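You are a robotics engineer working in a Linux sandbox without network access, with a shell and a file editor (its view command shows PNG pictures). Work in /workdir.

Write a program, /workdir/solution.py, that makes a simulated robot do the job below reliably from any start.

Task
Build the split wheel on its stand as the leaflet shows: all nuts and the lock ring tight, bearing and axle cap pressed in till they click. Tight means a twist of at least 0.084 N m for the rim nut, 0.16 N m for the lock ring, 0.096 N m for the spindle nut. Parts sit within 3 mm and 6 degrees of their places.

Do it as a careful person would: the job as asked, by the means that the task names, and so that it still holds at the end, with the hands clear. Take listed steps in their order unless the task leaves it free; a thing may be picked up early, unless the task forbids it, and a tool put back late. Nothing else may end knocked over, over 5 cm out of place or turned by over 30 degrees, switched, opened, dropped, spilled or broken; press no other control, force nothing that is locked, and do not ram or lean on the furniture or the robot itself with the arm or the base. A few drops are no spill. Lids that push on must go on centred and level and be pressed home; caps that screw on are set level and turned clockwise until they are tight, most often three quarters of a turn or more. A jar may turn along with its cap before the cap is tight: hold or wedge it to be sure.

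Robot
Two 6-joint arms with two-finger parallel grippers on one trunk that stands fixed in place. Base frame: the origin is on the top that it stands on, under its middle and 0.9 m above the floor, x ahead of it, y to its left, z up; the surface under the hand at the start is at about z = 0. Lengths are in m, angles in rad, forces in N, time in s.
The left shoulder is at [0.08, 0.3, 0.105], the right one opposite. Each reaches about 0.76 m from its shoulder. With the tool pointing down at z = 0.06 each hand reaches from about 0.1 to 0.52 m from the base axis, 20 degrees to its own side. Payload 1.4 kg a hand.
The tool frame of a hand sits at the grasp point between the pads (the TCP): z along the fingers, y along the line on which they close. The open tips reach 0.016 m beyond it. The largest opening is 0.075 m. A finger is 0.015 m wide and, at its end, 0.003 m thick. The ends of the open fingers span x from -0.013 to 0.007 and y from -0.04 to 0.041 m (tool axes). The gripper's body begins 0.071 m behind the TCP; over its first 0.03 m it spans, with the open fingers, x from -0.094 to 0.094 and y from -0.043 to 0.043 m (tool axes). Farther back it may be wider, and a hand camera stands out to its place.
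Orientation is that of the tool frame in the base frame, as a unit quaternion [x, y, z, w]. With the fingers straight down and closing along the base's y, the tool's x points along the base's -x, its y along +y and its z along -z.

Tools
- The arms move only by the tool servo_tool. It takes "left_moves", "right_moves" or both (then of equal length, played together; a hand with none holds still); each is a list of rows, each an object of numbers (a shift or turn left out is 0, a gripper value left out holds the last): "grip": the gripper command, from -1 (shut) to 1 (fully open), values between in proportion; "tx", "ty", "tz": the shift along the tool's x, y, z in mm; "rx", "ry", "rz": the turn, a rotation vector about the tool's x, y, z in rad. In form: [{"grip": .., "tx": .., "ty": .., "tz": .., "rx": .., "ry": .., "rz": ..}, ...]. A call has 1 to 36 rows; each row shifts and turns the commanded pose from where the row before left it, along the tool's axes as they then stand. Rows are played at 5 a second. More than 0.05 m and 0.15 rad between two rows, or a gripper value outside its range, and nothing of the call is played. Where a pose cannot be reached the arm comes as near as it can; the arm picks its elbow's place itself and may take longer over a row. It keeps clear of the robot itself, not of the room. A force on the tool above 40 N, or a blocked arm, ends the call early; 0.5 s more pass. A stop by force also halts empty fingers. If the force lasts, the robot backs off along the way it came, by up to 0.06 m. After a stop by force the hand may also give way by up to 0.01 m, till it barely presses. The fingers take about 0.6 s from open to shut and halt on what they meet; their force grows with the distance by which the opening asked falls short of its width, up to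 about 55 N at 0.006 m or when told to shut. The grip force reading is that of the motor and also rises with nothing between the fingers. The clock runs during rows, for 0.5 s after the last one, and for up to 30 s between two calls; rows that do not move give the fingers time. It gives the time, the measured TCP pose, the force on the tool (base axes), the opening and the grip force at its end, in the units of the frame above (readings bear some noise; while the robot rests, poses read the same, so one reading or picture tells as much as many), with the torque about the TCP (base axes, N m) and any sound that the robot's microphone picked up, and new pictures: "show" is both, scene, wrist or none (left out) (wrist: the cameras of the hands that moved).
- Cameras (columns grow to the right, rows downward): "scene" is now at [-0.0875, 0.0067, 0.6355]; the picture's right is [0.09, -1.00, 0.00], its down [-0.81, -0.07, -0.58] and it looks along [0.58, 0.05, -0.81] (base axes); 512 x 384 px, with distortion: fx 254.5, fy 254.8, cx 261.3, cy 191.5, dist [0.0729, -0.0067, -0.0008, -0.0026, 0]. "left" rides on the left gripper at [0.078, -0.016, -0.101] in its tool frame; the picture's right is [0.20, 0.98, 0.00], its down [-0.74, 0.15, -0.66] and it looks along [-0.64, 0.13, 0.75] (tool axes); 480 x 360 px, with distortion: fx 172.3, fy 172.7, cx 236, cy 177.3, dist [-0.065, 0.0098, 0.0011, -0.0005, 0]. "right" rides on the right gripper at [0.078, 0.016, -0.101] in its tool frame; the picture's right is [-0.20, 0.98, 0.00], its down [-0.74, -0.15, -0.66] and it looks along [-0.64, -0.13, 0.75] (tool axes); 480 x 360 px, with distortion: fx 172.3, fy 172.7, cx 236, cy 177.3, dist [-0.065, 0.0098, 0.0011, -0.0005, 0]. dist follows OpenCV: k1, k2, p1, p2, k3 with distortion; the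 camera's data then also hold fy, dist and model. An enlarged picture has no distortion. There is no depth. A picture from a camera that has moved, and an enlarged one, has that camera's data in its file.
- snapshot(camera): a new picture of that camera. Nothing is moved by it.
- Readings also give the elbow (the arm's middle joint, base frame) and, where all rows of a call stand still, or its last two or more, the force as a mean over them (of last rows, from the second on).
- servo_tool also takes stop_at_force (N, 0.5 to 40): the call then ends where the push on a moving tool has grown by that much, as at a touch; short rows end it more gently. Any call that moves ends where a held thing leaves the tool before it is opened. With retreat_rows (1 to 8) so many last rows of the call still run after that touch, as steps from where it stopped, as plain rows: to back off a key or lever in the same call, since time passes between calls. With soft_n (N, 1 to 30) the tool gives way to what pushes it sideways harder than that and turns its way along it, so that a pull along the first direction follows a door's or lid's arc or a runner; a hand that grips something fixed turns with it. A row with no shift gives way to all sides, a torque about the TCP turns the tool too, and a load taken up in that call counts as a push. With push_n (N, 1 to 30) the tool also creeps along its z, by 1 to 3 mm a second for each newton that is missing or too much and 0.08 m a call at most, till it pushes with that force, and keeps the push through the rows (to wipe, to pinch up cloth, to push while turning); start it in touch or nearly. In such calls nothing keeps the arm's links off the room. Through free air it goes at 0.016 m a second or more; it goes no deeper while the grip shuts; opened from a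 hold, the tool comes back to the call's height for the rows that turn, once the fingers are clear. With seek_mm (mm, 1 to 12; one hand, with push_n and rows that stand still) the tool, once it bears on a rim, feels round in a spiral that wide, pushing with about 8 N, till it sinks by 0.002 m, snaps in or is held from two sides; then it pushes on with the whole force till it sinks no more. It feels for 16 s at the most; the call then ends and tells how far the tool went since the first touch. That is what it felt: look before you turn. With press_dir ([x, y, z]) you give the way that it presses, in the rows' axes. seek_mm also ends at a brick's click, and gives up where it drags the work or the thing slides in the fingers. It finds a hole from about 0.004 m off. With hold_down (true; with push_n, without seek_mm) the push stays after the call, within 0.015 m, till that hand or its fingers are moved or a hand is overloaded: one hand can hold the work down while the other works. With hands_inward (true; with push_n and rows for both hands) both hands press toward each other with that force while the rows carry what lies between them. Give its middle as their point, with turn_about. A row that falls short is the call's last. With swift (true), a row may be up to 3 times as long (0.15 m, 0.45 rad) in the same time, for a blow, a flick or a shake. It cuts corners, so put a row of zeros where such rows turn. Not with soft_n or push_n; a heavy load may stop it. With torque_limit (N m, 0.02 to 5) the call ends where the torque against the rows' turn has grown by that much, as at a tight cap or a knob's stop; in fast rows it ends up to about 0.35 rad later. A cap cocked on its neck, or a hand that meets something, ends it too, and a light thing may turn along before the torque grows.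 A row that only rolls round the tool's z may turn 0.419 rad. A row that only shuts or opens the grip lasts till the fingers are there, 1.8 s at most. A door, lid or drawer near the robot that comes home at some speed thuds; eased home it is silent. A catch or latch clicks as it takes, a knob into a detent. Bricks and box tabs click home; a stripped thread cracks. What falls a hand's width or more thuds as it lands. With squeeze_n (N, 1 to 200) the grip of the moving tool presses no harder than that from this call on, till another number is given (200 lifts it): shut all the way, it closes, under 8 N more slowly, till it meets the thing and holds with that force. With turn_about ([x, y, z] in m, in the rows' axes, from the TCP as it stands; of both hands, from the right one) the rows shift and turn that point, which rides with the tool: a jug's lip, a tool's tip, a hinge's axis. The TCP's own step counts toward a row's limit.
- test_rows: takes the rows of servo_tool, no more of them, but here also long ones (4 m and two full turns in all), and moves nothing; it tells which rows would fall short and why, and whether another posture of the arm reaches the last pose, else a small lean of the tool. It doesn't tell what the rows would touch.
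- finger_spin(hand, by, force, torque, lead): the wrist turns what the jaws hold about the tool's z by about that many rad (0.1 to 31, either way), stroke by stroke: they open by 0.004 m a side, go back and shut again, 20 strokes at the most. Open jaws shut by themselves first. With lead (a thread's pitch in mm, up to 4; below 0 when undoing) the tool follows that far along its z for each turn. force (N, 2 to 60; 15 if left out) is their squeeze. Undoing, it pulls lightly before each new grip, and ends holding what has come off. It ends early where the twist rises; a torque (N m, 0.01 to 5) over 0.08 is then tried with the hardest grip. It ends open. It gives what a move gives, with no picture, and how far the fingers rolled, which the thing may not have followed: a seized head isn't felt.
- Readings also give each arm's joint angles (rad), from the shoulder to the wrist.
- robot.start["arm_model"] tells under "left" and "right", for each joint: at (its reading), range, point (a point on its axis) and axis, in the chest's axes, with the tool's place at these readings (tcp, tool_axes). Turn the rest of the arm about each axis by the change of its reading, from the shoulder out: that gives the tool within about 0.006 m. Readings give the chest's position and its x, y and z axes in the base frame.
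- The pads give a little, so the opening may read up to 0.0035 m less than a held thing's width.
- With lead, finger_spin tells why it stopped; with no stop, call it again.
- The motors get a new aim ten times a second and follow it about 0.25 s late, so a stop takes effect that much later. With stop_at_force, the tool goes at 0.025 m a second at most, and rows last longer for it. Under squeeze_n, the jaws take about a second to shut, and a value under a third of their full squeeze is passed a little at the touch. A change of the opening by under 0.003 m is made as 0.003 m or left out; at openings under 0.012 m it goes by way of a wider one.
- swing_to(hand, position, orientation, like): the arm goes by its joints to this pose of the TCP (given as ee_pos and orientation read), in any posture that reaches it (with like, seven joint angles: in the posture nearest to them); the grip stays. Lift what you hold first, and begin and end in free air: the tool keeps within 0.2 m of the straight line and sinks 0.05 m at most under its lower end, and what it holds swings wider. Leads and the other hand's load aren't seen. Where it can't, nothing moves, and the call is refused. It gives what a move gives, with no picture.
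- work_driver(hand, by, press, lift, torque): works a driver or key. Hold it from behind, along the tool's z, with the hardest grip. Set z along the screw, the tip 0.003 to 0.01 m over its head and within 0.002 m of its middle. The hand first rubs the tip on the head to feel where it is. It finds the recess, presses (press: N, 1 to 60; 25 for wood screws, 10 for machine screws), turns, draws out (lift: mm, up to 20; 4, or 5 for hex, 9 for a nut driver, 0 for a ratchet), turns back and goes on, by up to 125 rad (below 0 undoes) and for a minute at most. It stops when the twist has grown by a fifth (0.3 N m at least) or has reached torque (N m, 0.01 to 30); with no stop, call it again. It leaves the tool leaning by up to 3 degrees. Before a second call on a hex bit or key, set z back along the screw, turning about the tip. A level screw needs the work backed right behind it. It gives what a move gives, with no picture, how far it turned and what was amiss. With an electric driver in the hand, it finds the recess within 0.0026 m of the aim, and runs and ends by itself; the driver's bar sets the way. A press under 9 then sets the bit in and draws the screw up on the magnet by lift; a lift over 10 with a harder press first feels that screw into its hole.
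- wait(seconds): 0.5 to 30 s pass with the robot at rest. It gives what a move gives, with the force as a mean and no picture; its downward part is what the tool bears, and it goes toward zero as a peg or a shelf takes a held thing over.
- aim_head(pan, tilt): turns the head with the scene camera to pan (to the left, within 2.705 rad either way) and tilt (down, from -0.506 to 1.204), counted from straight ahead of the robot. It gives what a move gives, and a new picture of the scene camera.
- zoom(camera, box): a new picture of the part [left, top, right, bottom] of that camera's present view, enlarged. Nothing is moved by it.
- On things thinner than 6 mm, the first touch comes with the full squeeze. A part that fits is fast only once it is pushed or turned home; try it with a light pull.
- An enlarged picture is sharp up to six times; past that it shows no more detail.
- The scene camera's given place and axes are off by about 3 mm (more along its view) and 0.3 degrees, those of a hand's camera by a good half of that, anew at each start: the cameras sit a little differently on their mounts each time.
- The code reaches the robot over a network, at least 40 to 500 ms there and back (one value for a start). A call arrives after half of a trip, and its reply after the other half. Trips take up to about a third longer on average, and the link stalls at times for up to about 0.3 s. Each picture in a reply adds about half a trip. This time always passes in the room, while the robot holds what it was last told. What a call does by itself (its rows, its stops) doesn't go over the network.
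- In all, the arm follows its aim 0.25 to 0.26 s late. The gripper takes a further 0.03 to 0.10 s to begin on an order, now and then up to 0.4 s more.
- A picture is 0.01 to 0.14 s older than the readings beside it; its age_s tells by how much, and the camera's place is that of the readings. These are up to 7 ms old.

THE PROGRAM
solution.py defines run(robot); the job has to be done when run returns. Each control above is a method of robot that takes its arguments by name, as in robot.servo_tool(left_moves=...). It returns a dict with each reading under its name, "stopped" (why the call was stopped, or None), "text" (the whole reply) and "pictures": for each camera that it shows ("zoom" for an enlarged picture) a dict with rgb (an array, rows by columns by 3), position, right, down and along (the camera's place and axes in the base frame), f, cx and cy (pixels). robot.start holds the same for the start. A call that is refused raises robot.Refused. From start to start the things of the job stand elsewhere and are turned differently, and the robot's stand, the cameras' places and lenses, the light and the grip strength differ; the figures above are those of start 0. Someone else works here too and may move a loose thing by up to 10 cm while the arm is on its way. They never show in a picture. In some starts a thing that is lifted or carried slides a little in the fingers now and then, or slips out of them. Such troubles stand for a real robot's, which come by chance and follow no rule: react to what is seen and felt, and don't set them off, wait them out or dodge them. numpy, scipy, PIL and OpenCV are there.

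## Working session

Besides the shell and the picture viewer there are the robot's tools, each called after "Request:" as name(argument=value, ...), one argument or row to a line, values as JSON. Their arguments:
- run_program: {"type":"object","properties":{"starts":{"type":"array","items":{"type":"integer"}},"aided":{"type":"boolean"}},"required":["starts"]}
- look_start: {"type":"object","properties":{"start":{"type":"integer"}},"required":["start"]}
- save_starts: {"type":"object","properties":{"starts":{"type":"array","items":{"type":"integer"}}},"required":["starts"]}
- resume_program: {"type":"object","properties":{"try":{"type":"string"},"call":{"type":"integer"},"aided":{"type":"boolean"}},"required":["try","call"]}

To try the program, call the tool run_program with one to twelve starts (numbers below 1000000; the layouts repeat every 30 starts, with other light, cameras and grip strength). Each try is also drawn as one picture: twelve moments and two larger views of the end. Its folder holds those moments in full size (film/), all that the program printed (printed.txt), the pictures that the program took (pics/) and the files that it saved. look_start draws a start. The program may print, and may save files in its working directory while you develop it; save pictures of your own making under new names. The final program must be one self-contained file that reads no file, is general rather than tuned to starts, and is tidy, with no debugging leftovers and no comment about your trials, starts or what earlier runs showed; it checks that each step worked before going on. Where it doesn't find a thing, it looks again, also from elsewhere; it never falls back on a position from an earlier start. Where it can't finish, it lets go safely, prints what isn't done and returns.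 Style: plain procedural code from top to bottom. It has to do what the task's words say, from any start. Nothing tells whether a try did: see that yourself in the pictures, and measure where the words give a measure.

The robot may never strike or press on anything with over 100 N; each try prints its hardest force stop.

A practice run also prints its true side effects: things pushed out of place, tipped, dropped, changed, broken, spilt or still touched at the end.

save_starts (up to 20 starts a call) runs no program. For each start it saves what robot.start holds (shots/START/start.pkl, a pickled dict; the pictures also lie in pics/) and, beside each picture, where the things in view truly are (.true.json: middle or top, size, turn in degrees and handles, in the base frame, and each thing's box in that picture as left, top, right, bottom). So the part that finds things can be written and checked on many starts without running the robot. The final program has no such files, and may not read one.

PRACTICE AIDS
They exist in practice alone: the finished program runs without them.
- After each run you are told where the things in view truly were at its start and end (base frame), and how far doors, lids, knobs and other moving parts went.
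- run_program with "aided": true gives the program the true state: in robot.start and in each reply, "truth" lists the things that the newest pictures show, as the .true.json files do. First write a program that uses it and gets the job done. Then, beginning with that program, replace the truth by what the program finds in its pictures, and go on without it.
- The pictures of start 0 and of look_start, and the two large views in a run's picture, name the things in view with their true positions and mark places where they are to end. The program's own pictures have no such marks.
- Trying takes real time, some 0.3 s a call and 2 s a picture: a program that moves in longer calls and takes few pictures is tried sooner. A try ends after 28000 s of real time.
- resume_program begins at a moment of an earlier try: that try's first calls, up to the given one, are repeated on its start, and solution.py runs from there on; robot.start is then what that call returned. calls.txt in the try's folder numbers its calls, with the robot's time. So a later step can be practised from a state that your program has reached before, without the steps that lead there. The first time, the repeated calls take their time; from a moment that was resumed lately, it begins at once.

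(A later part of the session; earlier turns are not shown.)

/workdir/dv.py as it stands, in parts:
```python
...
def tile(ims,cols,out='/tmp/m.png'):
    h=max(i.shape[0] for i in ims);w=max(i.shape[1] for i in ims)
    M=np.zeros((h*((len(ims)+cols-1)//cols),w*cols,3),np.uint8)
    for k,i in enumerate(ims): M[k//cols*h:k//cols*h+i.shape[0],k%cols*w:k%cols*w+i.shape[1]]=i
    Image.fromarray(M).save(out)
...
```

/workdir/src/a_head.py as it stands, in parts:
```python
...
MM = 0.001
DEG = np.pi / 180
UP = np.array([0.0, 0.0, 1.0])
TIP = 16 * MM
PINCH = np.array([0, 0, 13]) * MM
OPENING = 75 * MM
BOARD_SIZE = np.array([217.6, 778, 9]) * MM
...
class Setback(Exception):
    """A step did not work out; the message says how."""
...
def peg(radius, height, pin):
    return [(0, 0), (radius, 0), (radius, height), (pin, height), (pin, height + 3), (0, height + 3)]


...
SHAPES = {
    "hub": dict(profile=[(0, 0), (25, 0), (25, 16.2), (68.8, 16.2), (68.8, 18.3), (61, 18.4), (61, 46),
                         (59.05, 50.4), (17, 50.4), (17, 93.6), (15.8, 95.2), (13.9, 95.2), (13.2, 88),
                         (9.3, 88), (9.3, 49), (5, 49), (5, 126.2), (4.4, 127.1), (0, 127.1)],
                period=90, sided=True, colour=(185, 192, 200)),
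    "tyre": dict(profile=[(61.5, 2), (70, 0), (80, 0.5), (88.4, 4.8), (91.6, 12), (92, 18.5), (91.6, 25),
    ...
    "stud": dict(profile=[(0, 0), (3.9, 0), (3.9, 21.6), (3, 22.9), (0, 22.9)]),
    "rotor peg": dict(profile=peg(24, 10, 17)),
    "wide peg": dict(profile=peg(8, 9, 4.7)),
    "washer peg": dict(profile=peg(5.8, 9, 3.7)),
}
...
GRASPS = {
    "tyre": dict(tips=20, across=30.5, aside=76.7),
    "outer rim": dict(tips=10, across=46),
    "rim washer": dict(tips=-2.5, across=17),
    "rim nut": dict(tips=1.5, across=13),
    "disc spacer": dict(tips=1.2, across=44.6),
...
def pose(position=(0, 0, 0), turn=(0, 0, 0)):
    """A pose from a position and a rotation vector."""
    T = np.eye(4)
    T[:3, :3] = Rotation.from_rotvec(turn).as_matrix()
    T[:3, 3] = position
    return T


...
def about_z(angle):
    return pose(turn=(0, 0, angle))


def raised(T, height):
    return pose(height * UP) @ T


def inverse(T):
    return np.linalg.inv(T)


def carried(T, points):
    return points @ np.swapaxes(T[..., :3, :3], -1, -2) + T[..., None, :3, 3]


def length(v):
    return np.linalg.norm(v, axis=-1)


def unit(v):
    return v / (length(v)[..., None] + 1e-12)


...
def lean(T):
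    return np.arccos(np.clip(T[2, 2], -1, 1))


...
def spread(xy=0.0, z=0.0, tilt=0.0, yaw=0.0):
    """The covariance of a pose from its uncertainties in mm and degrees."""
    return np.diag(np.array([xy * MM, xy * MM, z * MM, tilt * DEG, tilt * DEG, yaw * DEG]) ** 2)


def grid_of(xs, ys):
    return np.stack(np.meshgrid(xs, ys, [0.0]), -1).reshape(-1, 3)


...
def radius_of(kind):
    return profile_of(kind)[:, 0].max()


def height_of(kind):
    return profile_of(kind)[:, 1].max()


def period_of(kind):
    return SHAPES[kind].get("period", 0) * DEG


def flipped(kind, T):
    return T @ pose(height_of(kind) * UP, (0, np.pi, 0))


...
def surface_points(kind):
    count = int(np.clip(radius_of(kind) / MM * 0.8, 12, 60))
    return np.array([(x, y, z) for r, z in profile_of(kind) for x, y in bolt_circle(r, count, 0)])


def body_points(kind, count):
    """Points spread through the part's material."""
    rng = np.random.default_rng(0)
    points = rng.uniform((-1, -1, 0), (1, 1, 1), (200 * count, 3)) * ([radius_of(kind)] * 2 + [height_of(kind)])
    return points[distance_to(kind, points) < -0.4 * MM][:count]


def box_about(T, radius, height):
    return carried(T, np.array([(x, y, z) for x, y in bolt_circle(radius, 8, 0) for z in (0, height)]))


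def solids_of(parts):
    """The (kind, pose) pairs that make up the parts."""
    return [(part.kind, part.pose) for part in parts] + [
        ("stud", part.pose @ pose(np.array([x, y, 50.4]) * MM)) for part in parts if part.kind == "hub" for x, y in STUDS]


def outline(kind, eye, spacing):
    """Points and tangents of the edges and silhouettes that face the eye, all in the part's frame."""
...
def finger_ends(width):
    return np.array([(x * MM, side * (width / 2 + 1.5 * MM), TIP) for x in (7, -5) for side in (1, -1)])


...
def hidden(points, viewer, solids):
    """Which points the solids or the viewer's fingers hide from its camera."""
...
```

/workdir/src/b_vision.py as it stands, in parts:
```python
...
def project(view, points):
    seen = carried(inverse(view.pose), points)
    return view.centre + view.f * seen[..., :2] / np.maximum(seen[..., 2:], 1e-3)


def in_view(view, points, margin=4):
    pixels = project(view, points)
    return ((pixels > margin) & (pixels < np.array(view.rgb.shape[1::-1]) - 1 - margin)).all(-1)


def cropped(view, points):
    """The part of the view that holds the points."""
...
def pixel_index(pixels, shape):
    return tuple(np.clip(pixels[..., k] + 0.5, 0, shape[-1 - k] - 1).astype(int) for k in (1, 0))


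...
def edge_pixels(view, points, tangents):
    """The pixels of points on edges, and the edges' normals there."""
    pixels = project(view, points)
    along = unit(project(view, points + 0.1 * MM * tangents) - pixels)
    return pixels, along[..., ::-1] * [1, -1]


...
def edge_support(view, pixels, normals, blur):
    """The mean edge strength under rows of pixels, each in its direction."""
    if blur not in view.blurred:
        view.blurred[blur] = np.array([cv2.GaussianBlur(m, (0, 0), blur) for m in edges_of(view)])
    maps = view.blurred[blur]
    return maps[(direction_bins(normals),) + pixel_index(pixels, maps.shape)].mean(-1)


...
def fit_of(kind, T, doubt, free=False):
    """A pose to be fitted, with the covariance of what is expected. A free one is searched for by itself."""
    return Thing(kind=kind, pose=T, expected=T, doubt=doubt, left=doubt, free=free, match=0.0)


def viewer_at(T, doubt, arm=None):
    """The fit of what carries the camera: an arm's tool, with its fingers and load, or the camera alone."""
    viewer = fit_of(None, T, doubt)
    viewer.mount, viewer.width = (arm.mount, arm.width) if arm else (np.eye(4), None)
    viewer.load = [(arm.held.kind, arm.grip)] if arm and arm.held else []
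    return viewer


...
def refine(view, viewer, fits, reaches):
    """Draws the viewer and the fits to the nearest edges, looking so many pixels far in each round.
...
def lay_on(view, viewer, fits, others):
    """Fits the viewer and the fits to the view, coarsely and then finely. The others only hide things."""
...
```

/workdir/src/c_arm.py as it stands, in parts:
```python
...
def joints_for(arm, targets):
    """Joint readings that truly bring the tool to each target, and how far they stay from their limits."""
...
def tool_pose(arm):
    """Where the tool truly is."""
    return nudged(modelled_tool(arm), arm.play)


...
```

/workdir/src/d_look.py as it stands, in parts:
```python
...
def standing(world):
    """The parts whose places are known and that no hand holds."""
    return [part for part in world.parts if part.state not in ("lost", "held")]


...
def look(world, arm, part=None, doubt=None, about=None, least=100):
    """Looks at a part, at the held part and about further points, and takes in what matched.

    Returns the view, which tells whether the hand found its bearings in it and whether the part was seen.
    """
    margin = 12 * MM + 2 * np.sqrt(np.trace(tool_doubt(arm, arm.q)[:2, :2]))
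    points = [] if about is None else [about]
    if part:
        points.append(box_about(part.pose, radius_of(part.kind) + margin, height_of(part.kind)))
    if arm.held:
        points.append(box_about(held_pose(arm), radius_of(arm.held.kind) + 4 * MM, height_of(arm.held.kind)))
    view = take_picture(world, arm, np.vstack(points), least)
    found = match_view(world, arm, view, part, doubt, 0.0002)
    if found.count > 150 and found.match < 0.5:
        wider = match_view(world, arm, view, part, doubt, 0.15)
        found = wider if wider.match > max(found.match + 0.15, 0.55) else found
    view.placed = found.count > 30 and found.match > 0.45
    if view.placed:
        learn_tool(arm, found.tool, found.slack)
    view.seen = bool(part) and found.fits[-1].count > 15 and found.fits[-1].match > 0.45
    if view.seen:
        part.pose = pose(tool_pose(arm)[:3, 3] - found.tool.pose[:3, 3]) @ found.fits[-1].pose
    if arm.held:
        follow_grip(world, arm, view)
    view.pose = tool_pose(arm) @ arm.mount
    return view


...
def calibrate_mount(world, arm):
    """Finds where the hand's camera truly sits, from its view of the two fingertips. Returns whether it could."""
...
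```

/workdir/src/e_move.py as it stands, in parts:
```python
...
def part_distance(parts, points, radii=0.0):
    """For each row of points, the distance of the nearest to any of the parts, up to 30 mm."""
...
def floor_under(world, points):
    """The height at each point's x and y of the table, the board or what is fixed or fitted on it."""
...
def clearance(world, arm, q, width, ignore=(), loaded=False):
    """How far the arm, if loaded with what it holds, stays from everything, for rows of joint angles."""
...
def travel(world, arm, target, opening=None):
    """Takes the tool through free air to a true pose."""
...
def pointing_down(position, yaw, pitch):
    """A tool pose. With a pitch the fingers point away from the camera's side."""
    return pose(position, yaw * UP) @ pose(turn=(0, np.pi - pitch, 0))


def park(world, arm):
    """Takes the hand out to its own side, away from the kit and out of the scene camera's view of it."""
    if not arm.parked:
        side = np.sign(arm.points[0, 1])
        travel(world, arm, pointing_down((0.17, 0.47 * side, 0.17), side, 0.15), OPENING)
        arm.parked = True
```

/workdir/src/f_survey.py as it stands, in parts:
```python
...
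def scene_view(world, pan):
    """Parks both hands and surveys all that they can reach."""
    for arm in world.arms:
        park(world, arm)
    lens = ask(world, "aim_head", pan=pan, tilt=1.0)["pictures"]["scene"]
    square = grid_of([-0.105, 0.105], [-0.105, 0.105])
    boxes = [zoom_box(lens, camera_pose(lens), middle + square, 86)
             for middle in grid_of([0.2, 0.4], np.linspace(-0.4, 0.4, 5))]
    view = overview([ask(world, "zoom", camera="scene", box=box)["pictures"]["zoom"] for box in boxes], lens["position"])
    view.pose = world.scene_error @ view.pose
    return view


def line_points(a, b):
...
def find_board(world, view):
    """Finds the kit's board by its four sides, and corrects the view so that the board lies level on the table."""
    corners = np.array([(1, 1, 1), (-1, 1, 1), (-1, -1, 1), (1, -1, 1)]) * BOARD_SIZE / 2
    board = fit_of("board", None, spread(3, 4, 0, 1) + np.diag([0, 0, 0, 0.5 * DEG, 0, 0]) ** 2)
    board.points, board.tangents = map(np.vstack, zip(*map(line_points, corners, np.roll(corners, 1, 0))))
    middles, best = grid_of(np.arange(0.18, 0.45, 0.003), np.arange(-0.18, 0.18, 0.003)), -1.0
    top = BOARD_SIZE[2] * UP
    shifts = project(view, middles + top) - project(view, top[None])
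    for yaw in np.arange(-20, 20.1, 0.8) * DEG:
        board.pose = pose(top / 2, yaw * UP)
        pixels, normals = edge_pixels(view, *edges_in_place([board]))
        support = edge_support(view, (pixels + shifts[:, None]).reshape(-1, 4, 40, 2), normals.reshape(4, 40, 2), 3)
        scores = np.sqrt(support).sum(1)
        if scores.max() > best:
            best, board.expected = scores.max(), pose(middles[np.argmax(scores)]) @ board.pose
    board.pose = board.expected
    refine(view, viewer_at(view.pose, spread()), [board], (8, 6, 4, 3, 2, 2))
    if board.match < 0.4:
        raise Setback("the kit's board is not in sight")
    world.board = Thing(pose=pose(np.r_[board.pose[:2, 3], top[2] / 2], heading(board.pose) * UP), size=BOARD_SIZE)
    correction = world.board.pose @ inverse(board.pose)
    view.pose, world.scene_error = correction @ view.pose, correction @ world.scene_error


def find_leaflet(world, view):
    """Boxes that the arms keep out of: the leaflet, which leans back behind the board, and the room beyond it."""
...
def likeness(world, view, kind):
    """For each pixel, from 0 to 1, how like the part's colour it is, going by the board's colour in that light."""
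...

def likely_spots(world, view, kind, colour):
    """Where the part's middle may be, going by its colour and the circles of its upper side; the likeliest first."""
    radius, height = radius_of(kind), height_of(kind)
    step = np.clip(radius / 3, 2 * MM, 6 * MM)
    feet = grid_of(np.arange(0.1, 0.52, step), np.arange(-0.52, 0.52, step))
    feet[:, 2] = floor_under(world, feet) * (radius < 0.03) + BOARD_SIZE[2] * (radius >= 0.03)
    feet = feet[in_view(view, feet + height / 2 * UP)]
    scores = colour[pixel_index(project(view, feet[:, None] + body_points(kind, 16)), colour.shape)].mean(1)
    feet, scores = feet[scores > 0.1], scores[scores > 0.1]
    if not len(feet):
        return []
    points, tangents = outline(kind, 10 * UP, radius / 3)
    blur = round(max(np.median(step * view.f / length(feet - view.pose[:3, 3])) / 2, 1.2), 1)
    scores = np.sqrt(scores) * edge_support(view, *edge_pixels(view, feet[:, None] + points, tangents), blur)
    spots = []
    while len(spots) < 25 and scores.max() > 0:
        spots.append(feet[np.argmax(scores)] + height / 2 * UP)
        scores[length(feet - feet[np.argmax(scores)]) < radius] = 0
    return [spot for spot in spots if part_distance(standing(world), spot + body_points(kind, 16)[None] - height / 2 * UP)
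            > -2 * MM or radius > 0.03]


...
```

```bash
cd /workdir; python3 - <<'E'
p='src/f_survey.py';s=open(p).read()
s=s[:s.index('def likely_spots')]
s=s.replace('''    view.pose = world.scene_error @ view.pose
    return view
''','''    view.pose = world.scene_error @ view.pose
    view.viewer = viewer_at(view.pose, spread())
    return view
''').replace("refine(view, viewer_at(view.pose, spread()), [board]","refine(view, view.viewer, [board]")
s=s.replace('''    view.pose, world.scene_error = correction @ view.pose, correction @ world.scene_error
''','''    view.pose = view.viewer.pose = correction @ view.pose
    world.scene_error = correction @ world.scene_error
''')
s+='''def floor_for(world, kind, points):
    """What the part would lie on at the points: a small one may also have fallen on the wheel."""
    return floor_under(world, points) if radius_of(kind) < 30 * MM else np.full(len(points), BOARD_SIZE[2])


def likely_spots(world, view, kind, colour):
    """Where the part's middle may be, going by its colour and by the circles of its upper side; the best first."""
    radius, body = radius_of(kind), body_points(kind, 16)
    step = np.clip(radius / 3, 2 * MM, 6 * MM)
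    feet = grid_of(np.arange(0.1, 0.52, step), np.arange(-0.52, 0.52, step))
    feet[:, 2] = floor_for(world, kind, feet)
    feet = feet[in_view(view, feet + body.mean(0))]
    scores = colour[pixel_index(project(view, feet[:, None] + body), colour.shape)].mean(1)
    feet, scores, spots = feet[scores > 0.1], scores[scores > 0.1], []
    if len(feet):
        points, tangents = outline(kind, 10 * UP, radius / 3)
        blur = round(max(np.median(step * view.f / length(feet - view.pose[:3, 3])) / 2, 1.2), 1)
        scores = np.sqrt(scores) * edge_support(view, *edge_pixels(view, feet[:, None] + points, tangents), blur)
    while len(spots) < 20 and scores.any():
        foot = feet[np.argmax(scores)]
        scores[length(feet - foot) < radius] = 0
        if not hidden(foot + body, view.viewer, solids_of(standing(world))).all():
            spots.append(foot + height_of(kind) / 2 * UP)
    return spots


def resting(world, view, kind, spot, turn, rise=0.0):
    """The pose in which the part, so turned and so far over the floor, has its middle in line with the spot."""
    eye, T = view.pose[:3, 3], pose(spot) @ turn @ pose(-height_of(kind) / 2 * UP)
    floor = np.median(floor_for(world, kind, carried(T, body_points(kind, 16))))
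    lift = floor + rise - carried(T, surface_points(kind))[:, 2].min()
    return pose((eye - spot) * lift / (eye[2] - spot[2])) @ T


def tumbles(kind):
    """The turns in which a small part may lie after a fall."""
    if radius_of(kind) > 30 * MM or height_of(kind) < 6 * MM:
        return []
    sided = SHAPES[kind].get("sided", False)
    on_side = pose(turn=(0, np.pi / 2, 0)) @ about_z(30 * DEG)
    return [about_z(k * 30 * DEG) @ on_side for k in range(12 if sided else 6)] + [pose(turn=(0, np.pi, 0))] * sided


def try_pose(world, view, colour, kind, T, doubt):
    """Fits the part to the view from a guess, and gives the fit a score of up to 1."""
    fit, others, margin = fit_of(kind, T, doubt, free=True), standing(world), 3 * np.sqrt(doubt[0, 0]) + 2 * MM
    near = box_about(T @ pose(-margin * UP), 1.1 * radius_of(kind) + margin, height_of(kind) + 2 * margin)
    lay_on(cropped(view, near), view.viewer, [fit], others)
    body = carried(fit.pose, body_points(kind, 60))
    shown = body[in_view(view, body)]
    fit.score = 0.0
    if fit.count >= 20 and fit.shown > 0.3 and len(shown) and part_distance(others, body[None]) > -1.2 * MM:
        fit.score = fit.match * min(0.3 + 1.6 * colour[pixel_index(project(view, shown), colour.shape)].mean(), 1)
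    return fit


def find_part(world, view, part, nests=()):
    """Searches the view for a lost part: in the poses given as nests, standing anywhere, or fallen over.

    Returns whether it was found.
    """
    kind, turn = part.kind, period_of(part.kind) / DEG / 4
    colour, size = likeness(world, view, kind), max(radius_of(kind), height_of(kind)) / MM
    spots = likely_spots(world, view, kind, colour)
    guesses = [(T, spread(1, 1.5, 0, turn), 0) for T in nests]
    guesses += [(resting(world, view, kind, spot, np.eye(4)), spread(np.clip(size / 8, 1.2, 3), 0.1, 0, turn), 0)
                for spot in spots]
    guesses += [(T, spread(1.5, 3, 6, turn), 0.08) for T in nests]
    guesses += [(resting(world, view, kind, spot, tumble), spread(size / 4, 0.3, 0, 10), 0.05)
                for spot in spots[:4] for tumble in tumbles(kind)]
    best, score = None, 0.5
    for T, doubt, handicap in guesses:
        fit = try_pose(world, view, colour, kind, T, doubt)
        if fit.score - handicap > score:
            best, score = fit, fit.score - handicap
        if score > 0.8:
            break
    if best:
        part.pose, part.state = best.pose, "loose"
    return best is not None


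def find_peg(world, view, part):
    """Raises a newly found part on to a peg of the kit, if a peg's pin shows in its hole."""
    kind, pin = SHAPES[part.kind]["peg"], carried(part.pose, height_of(part.kind) * UP[None])
    if likeness(world, view, kind)[pixel_index(project(view, pin), view.rgb.shape[:2])] < 0.4:
        return
    middle, shoulder = carried(part.pose, height_of(part.kind) / 2 * UP[None])[0], height_of(kind) - 3 * MM
    part.state = "lost"
    T = resting(world, view, part.kind, middle, np.eye(4), shoulder)
    part.pose, part.state = try_pose(world, view, likeness(world, view, part.kind), part.kind, T, spread(1)).pose, "loose"
    world.parts.append(Thing(kind=kind, pose=raised(part.pose, -shoulder), state="fixed", doubt=spread(0.5, 0.1)))


def survey(world, pan):
    """Maps the board, the leaflet and those parts that are still missing from the map."""
    view = scene_view(world, pan)
    find_board(world, view)
    world.boxes = [world.board] + find_leaflet(world, view)
    for part in [part for part in world.parts if part.pose is None]:
        if find_part(world, view, part) and "peg" in SHAPES[part.kind]:
            find_peg(world, view, part)
        if part is world.hub and part.pose is not None:
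            part.state, part.doubt = "fixed", spread()
'''
open(p,'w').write(s)
p='src/d_look.py';s=open(p).read()
s=s.replace('''    view.pose = tool_pose(arm) @ arm.mount
    return view
''','''    view.viewer = viewer_at(tool_pose(arm), spread(), arm)
    view.pose = view.viewer.pose @ arm.mount
    return view
''')
open(p,'w').write(s)
p='src/a_head.py';s=open(p).read()
for k in ('peg(24, 10, 17)','peg(8, 9, 4.7)','peg(5.8, 9, 3.7)'): s=s.replace(k+')',k+', colour=(150, 148, 135))')
open(p,'w').write(s)
E
cat > src/g_plan.py <<'E'


# ---------------------------------------------------------------- choosing grasps

YAW_STEP = 15 * DEG
YAWS = np.arange(24) * YAW_STEP


def grasp_pose(kind, yaw, pitch, side=1):
    """The tool's pose in the part's frame."""
    T = pointing_down((0, 0, 0), 0, pitch)
    T[:3, 3] = (-carried(T, PINCH[None])[0, 0], side * GRASPS[kind].get("aside", 0) * MM,
                GRASPS[kind]["tips"] * MM - carried(T, finger_ends(0))[:, 2].min())
    return about_z(yaw) @ T


def opening_for(kind, spare):
    return min((GRASPS[kind]["across"] + spare) * MM, OPENING)


def hover_height(part):
    return 22 * MM + max(height_of(part.kind) - GRASPS[part.kind]["tips"] * MM - 8 * MM, 0)


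def grasps_on(world, part, pitch, side):
    """For each of the yaws: the tool's pose on the part, whether the part can be held so, and whether the
    fingertips have to feel for the floor. A part that has fallen over is taken across its middle."""
    kind, frame, axis = part.kind, part.pose, part.pose[:3, 2]
    every = 4 if period_of(kind) == 60 * DEG else 1
    if lean(part.pose) > 30 * DEG:
        middle = carried(part.pose, height_of(kind) / 2 * UP[None])[0]
        frame = pose(middle - (GRASPS[kind]["tips"] + 4) * MM * UP, np.arctan2(axis[1], axis[0]) * UP)
        every = 12 if lean(part.pose) < 150 * DEG else 1
    poses = frame @ np.array([grasp_pose(kind, yaw, pitch, side) for yaw in YAWS])
    ends = carried(poses, np.vstack([finger_ends(opening_for(kind, spare)) for spare in (2, 8, 14)]))
    short = np.maximum(floor_under(world, ends) - ends[..., 2], 0).max(1)
    poses[:, 2, 3] += short
    feels = short > 0.2 * MM
    return poses, (np.arange(24) % every == 0) & (short < 3.2 * MM) & ~(feels & (abs(pitch) > 11 * DEG)), feels


def pose_costs(world, arm, poses, rise, width, ignore, allowed=True):
    """What it costs to come down by rise to each of the tool poses; infinite where that can't be done."""
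    costs = np.where(allowed, np.zeros(len(poses)), np.inf)
    for height in (0, 4 * MM, rise / 2, rise):
        open_to = np.isfinite(costs)
        if not open_to.any():
            break
        q, room = joints_for(arm, raised(poses[open_to], height))
        gap, reached = np.full(len(q), -1.0), room > (-0.08 if height else -0.04)
        if reached.any():
            gap[reached] = clearance(world, arm, q[reached], width, ignore)
        cost = np.exp(-room.clip(-0.1) / 0.06) + 0.05 * q[:, 5] ** 2 + (height > 0) * 6 * np.exp(-gap.clip(0) / 0.0025)
        costs[open_to] += np.where(gap > (2 * MM if height else -0.5 * MM), cost, np.inf)
    return costs


def ways_to_take(world, part, pitches):
    """Yields for each pitch, arm and side that will do: the grasps of all yaws in the part's frame, and their costs."""
    for pitch in np.array(pitches) * DEG:
        for side in (1, -1) if "aside" in GRASPS[part.kind] else (1,):
            poses, allowed, feels = grasps_on(world, part, pitch, side)
            for arm in world.arms:
                costs = pose_costs(world, arm, poses, hover_height(part), opening_for(part.kind, 14), [part], allowed)
                if np.isfinite(costs).any():
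                    yield Thing(arm=arm, pitch=pitch, grasps=inverse(part.pose) @ poses, feels=feels,
                                costs=costs + (arm is not world.arm) + (not arm.calibrated))


def better_plan(best, way, costs):
    k = np.argmin(costs)
    if costs[k] >= (best.cost if best else np.inf):
        return best
    return Thing(cost=costs[k], arm=way.arm, grasp=way.grasps[k], feels=way.feels[k])


def over_sweep(costs, steps):
    """The worst of the costs met in turning clockwise from each yaw by so many steps."""
    return np.max([np.roll(costs, k) for k in range(steps + 1)], 0)


def place_costs(world, arm, part, place, grasp):
    """For each of the yaws, what it costs to set the part on its place with this grasp, and to start its thread."""
    seat = raised(place.pose, max(place.drop, place.rest))
    costs = pose_costs(world, arm, np.array([seat @ about_z(yaw) @ grasp for yaw in YAWS]),
                       place.rise - max(place.drop, place.rest), opening_for(part.kind, 7), [part])
    return over_sweep(costs, round(place.first_turn / YAW_STEP))


def plan_carry(world, part, place):
    """The best arm and grasp to bring a part that stands upright to its place; or None."""
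    best, turns = None, np.arange(0, 24, round(place.period / YAW_STEP))
    for way in ways_to_take(world, part, (0, 10, 16, 22, 28, 35, 42)):
        if 4 * way.pitch + way.costs.min() < (best.cost if best else np.inf):
            k = np.argmin(way.costs)
            put = np.roll(place_costs(world, way.arm, part, place, way.grasps[k]), k)
            best = better_plan(best, way, way.costs + 4 * way.pitch + put[(np.arange(24)[:, None] + turns) % 24].min(1))
    return best


def plan_goal(world, arm, place):
    """The pose on its place that is best for the part as it is now held."""
    costs = place_costs(world, arm, arm.held, place, inverse(arm.grip))[::round(place.period / YAW_STEP)]
    if not np.isfinite(costs).any():
        raise Setback("its place can't be reached with this grip")
    return place.pose @ about_z(np.argmin(costs) * place.period)


def plan_lift(world, part):
    """The best arm and grasp to lift a part, however it lies, so that it can be stood up; or None."""
    best = None
    for way in ways_to_take(world, part, (0, 10, -10, 20, -20, 28, -28, 35, -35, 42)):
        down = -way.grasps[:, 2, 2]
        slant = np.arccos(np.clip(down if "sided" in SHAPES[part.kind] else np.abs(down), -1, 1))
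        best = better_plan(best, way, way.costs + 25 * slant)
    return best


def free_spots(world, kind):
    """The five places on the board with most room for the part and the fingers, rather near the wheel."""
    reach = np.maximum(BOARD_SIZE[:2] / 2 - radius_of(kind) - 25 * MM, MM)
    spots = carried(world.board.pose, grid_of(*[np.arange(-r, r, 0.012) for r in reach]) + BOARD_SIZE[2] / 2 * UP)
    from_hub = length((spots - world.hub.pose[:3, 3])[:, :2])
    room = np.min([from_hub - radius_of("tyre") - 10 * MM] + [
        length((spots - part.pose[:3, 3])[:, :2]) - radius_of(part.kind) for part in standing(world)], 0) - radius_of(kind)
    return spots[np.argsort(0.1 * from_hub - np.minimum(room, 30 * MM))[:5]]


def plan_rest(world, arm):
    """The pose in which to let the held part go on a free spot, as nearly upright as the arm allows."""
    kind = arm.held.kind
    if "sided" not in SHAPES[kind] and arm.grip[2, 2] > 0:
        arm.grip = arm.anchor = flipped(kind, arm.grip)
    grasp, spots = inverse(arm.grip), free_spots(world, kind)
    for tilt in np.arange(0, 125, 5) * DEG:
        T = pose(turn=tilt * unit(np.cross(grasp[:3, 2], -UP)))
        lowest = np.vstack([carried(T, surface_points(kind)), carried(T @ grasp, finger_ends(arm.width))])[:, 2].min()
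        rests = np.array([pose(spot + (0.3 * MM - lowest) * UP, yaw * UP) @ T for spot in spots for yaw in YAWS])
        costs = pose_costs(world, arm, rests @ grasp, 25 * MM, opening_for(kind, 7), [])
        if np.isfinite(costs).any():
            return rests[np.argmin(costs)]
    raise Setback("there is no room to put it down")


def stroke_pose(nut, yaw, pitch):
    """The tool's pose for turning a nut, with the fingertips clear of what lies under it."""
    return pose(nut.pose[:3, 3] + 2 * MM * UP) @ grasp_pose(nut.kind, yaw, pitch)


def plan_strokes(world, arm, nut, place):
    """The pitch and the yaws between which the nut is best turned, with one step to spare at each end."""
    best = None
    for pitch in np.array([0, 8, 16]) * DEG:
        poses = np.array([stroke_pose(place, yaw, pitch) for yaw in YAWS])
        costs = pose_costs(world, arm, poses, place.rise, opening_for(nut.kind, 12), [nut])
        for steps in (12, 8, 4):
            total = over_sweep(costs, steps + 2) + 10 * pitch + 100 / steps
            if total.min() < (best.cost if best else np.inf):
                first = YAWS[np.argmin(total)] - YAW_STEP
                best = Thing(cost=total.min(), pitch=pitch, first=first, last=first - steps * YAW_STEP)
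    if best is None:
        raise Setback("there is no room to turn it")
    return best


def plan_press(world, arm, part, place):
    """The tool's pose, about the middle of the part's top, for pressing on it with the two fingertips."""
    best, least = None, np.inf
    for pitch in np.array([2, 6, 10, 15, 20, 26]) * DEG:
        T = pointing_down((0, 0, 0), 0, pitch)
        ends = carried(T, finger_ends(0))
        T[:3, 3] = -ends[np.argmin(ends[:, 2])] * [min(pitch / (6 * DEG), 1), 0, 1]
        poses = np.array([about_z(yaw) @ T for yaw in YAWS])
        costs = 6 * pitch + pose_costs(world, arm, pose(top_of(part, place)) @ poses, 12 * MM, place.press,
                                       [part] + [world.hub] * (place.press == 0))
        if costs.min() < least:
            best, least = poses[np.argmin(costs)], costs.min()
    if best is None:
        raise Setback("there is no room to press it")
    return best


def top_of(part, place):
    return np.r_[place.pose[:2, 3], part.pose[2, 3] + height_of(part.kind)]
E
cat > src/h_work.py <<'E'


# ---------------------------------------------------------------- getting ready and searching

def look_from_afar(world, arm, point, turn=0.0):
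    """Looks about a point from a safe distance, with the wrist rolled by about that much. Returns the view."""
    sight = unit(TIP * UP - arm.mount[:3, 3])
    poses = np.array([pointing_down(point, yaw, pitch * DEG) @ pose(-TIP * UP - distance * sight)
                      for yaw in YAWS for pitch in (0, 12, 24) for distance in (0.11, 0.15)])
    q, room = joints_for(arm, poses)
    costs = np.abs(q[:, 5] - turn) + np.tile([0, 0.2, 0.1, 0.3, 0.2, 0.4], len(YAWS))
    usable = room > 0.08
    usable[usable] = clearance(world, arm, q[usable], arm.width) > 29 * MM if usable.any() else False
    if not usable.any():
        raise Setback("there is no place to look from")
    travel(world, arm, poses[usable][np.argmin(costs[usable])])
    return look(world, arm, about=box_about(pose(point - 20 * MM * UP), 85 * MM, 30 * MM))


def call_up(world, arm):
    """Makes this arm the one at work: parks the other, and calibrates this one if that is still to do."""
    for other in world.arms:
        if other is not arm:
            park(world, other)
    world.arm, good_looks = arm, 0
    for turn in () if arm.calibrated else (0.5, -0.5, 0, 1.1, -1.1):
        calibrate_mount(world, arm) if not arm.mount_known else None
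        good_looks += look_from_afar(world, arm, world.hub.pose[:3, 3] + 50 * MM * UP, turn).placed
        if good_looks == 2:
            arm.calibrated = True
            break
    if not arm.calibrated:
        raise Setback(f"the {arm.name} hand can't find its bearings")
E
```

```text
(no output)
```

```bash
cd /workdir; grep -n "wide washer" runs/010_start3/log.txt | cut -c1-220; tail -22 runs/010_start3/log.txt | cut -c1-200 | head -5; python3 - <<'E'
import cv2,numpy as np,glob
from PIL import Image
ims=[]
import pickle,sys
for s,ids in ((3,(147,149)),(2,(184,186))):
    for i in ids:
        f=[g for g in sorted(glob.glob(f'/workdir/runs/010_start{s}/v*.pkl')) if int(g[-8:-4])<=i][-1]
        pic=pickle.load(open(f,'rb'))[2]
        ims.append(cv2.resize(pic['rgb'],(800,600),interpolation=cv2.INTER_CUBIC))
Image.fromarray(np.vstack([np.hstack(ims[:2]),np.hstack(ims[2:])])).save('/tmp/m.png')
E
```

```text
199: 121  185.0 CHECKPOINT wide washer
200: 121  185.0 PLAN wide washer left 1.3014620873914136 10.0 0.5s
203: 123  189.9 look m=0.63 n=235 dtool [-0.11 -0.80 0.40 -0.06 0.05 -0.01] wheel -0.0 | wide washer m=0.63 n=232 d [0.58 -0.48 0.02 0.00 0.00 0.00] 0.2s
206: 125  192.1 look m=0.71 n=250 dtool [0.24 -0.00 -0.41 0.00 0.03 0.01] wheel -0.0 | wide washer m=0.71 n=241 d [-0.03 0.07 0.10 0.00 0.00 0.00] 0.2s
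209: 127  193.8 look m=0.72 n=252 dtool [-0.45 -0.14 0.02 0.01 0.01 -0.03] wheel -0.0 | wide washer m=0.71 n=239 d [-0.07 0.12 0.02 0.00 0.00 0.00] 0.2s
212: 129  196.6 look m=0.71 n=250 dtool [-0.44 -0.27 0.27 -0.02 0.02 -0.02] wheel -0.0 | wide washer m=0.70 n=230 d [0.00 -0.01 -0.03 0.00 0.00 0.00] 0.2s
215: 131  199.3 look m=0.72 n=249 dtool [-0.05 -0.02 -0.01 -0.00 0.00 0.00] wheel -0.0 | wide washer m=0.72 n=235 d [0.03 -0.12 0.01 0.00 0.00 0.00] 0.2s
237: 142  219.4 LINED wide washer True calls 7 [-0.42 0.74 0.17 -0.07 0.21 0.00]
241: 144  222.1 SINK wide washer True to 19.5 [0.79 -0.30 15.7 -1.2 -0.64 -0.01]
242: 144  222.1 CHECKPOINT wide washer threaded
246: 146  224.8 SINK wide washer True to 1.5 [0.63 -0.37 0.60 -0.41 -0.03 -0.00]
252: 149  229.9 look m=0.60 n=678 dtool [-2.7 -0.40 -0.48 -0.13 -0.34 0.22] wheel -0.0 | wide washer m=0.76 n=202 d [1.0 0.28 1.7 1.5 2.3 0.00] 0.4s
253: 149  229.9 RESULT wide washer True [1.0 0.28 1.7 1.5 2.3 0.15] [([317, 92, 118], 2, -105.0)]
    if pick(world,part,plan): break
       ~~~~^^^^^^^^^^^^^^^^^
  File "solution.py", line 986, in pick
    if not travel(world, arm, raised(grasp_on(part, plan), rise), approach_opening(kind)):
           ~~~~~~^^^^^^^^^^^^^^^^^^^^^^^^^^^^^^^^^^^^^^^^^^^^^^^^^^^^^^^^^^^^^^^^^^^^^^^^
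```

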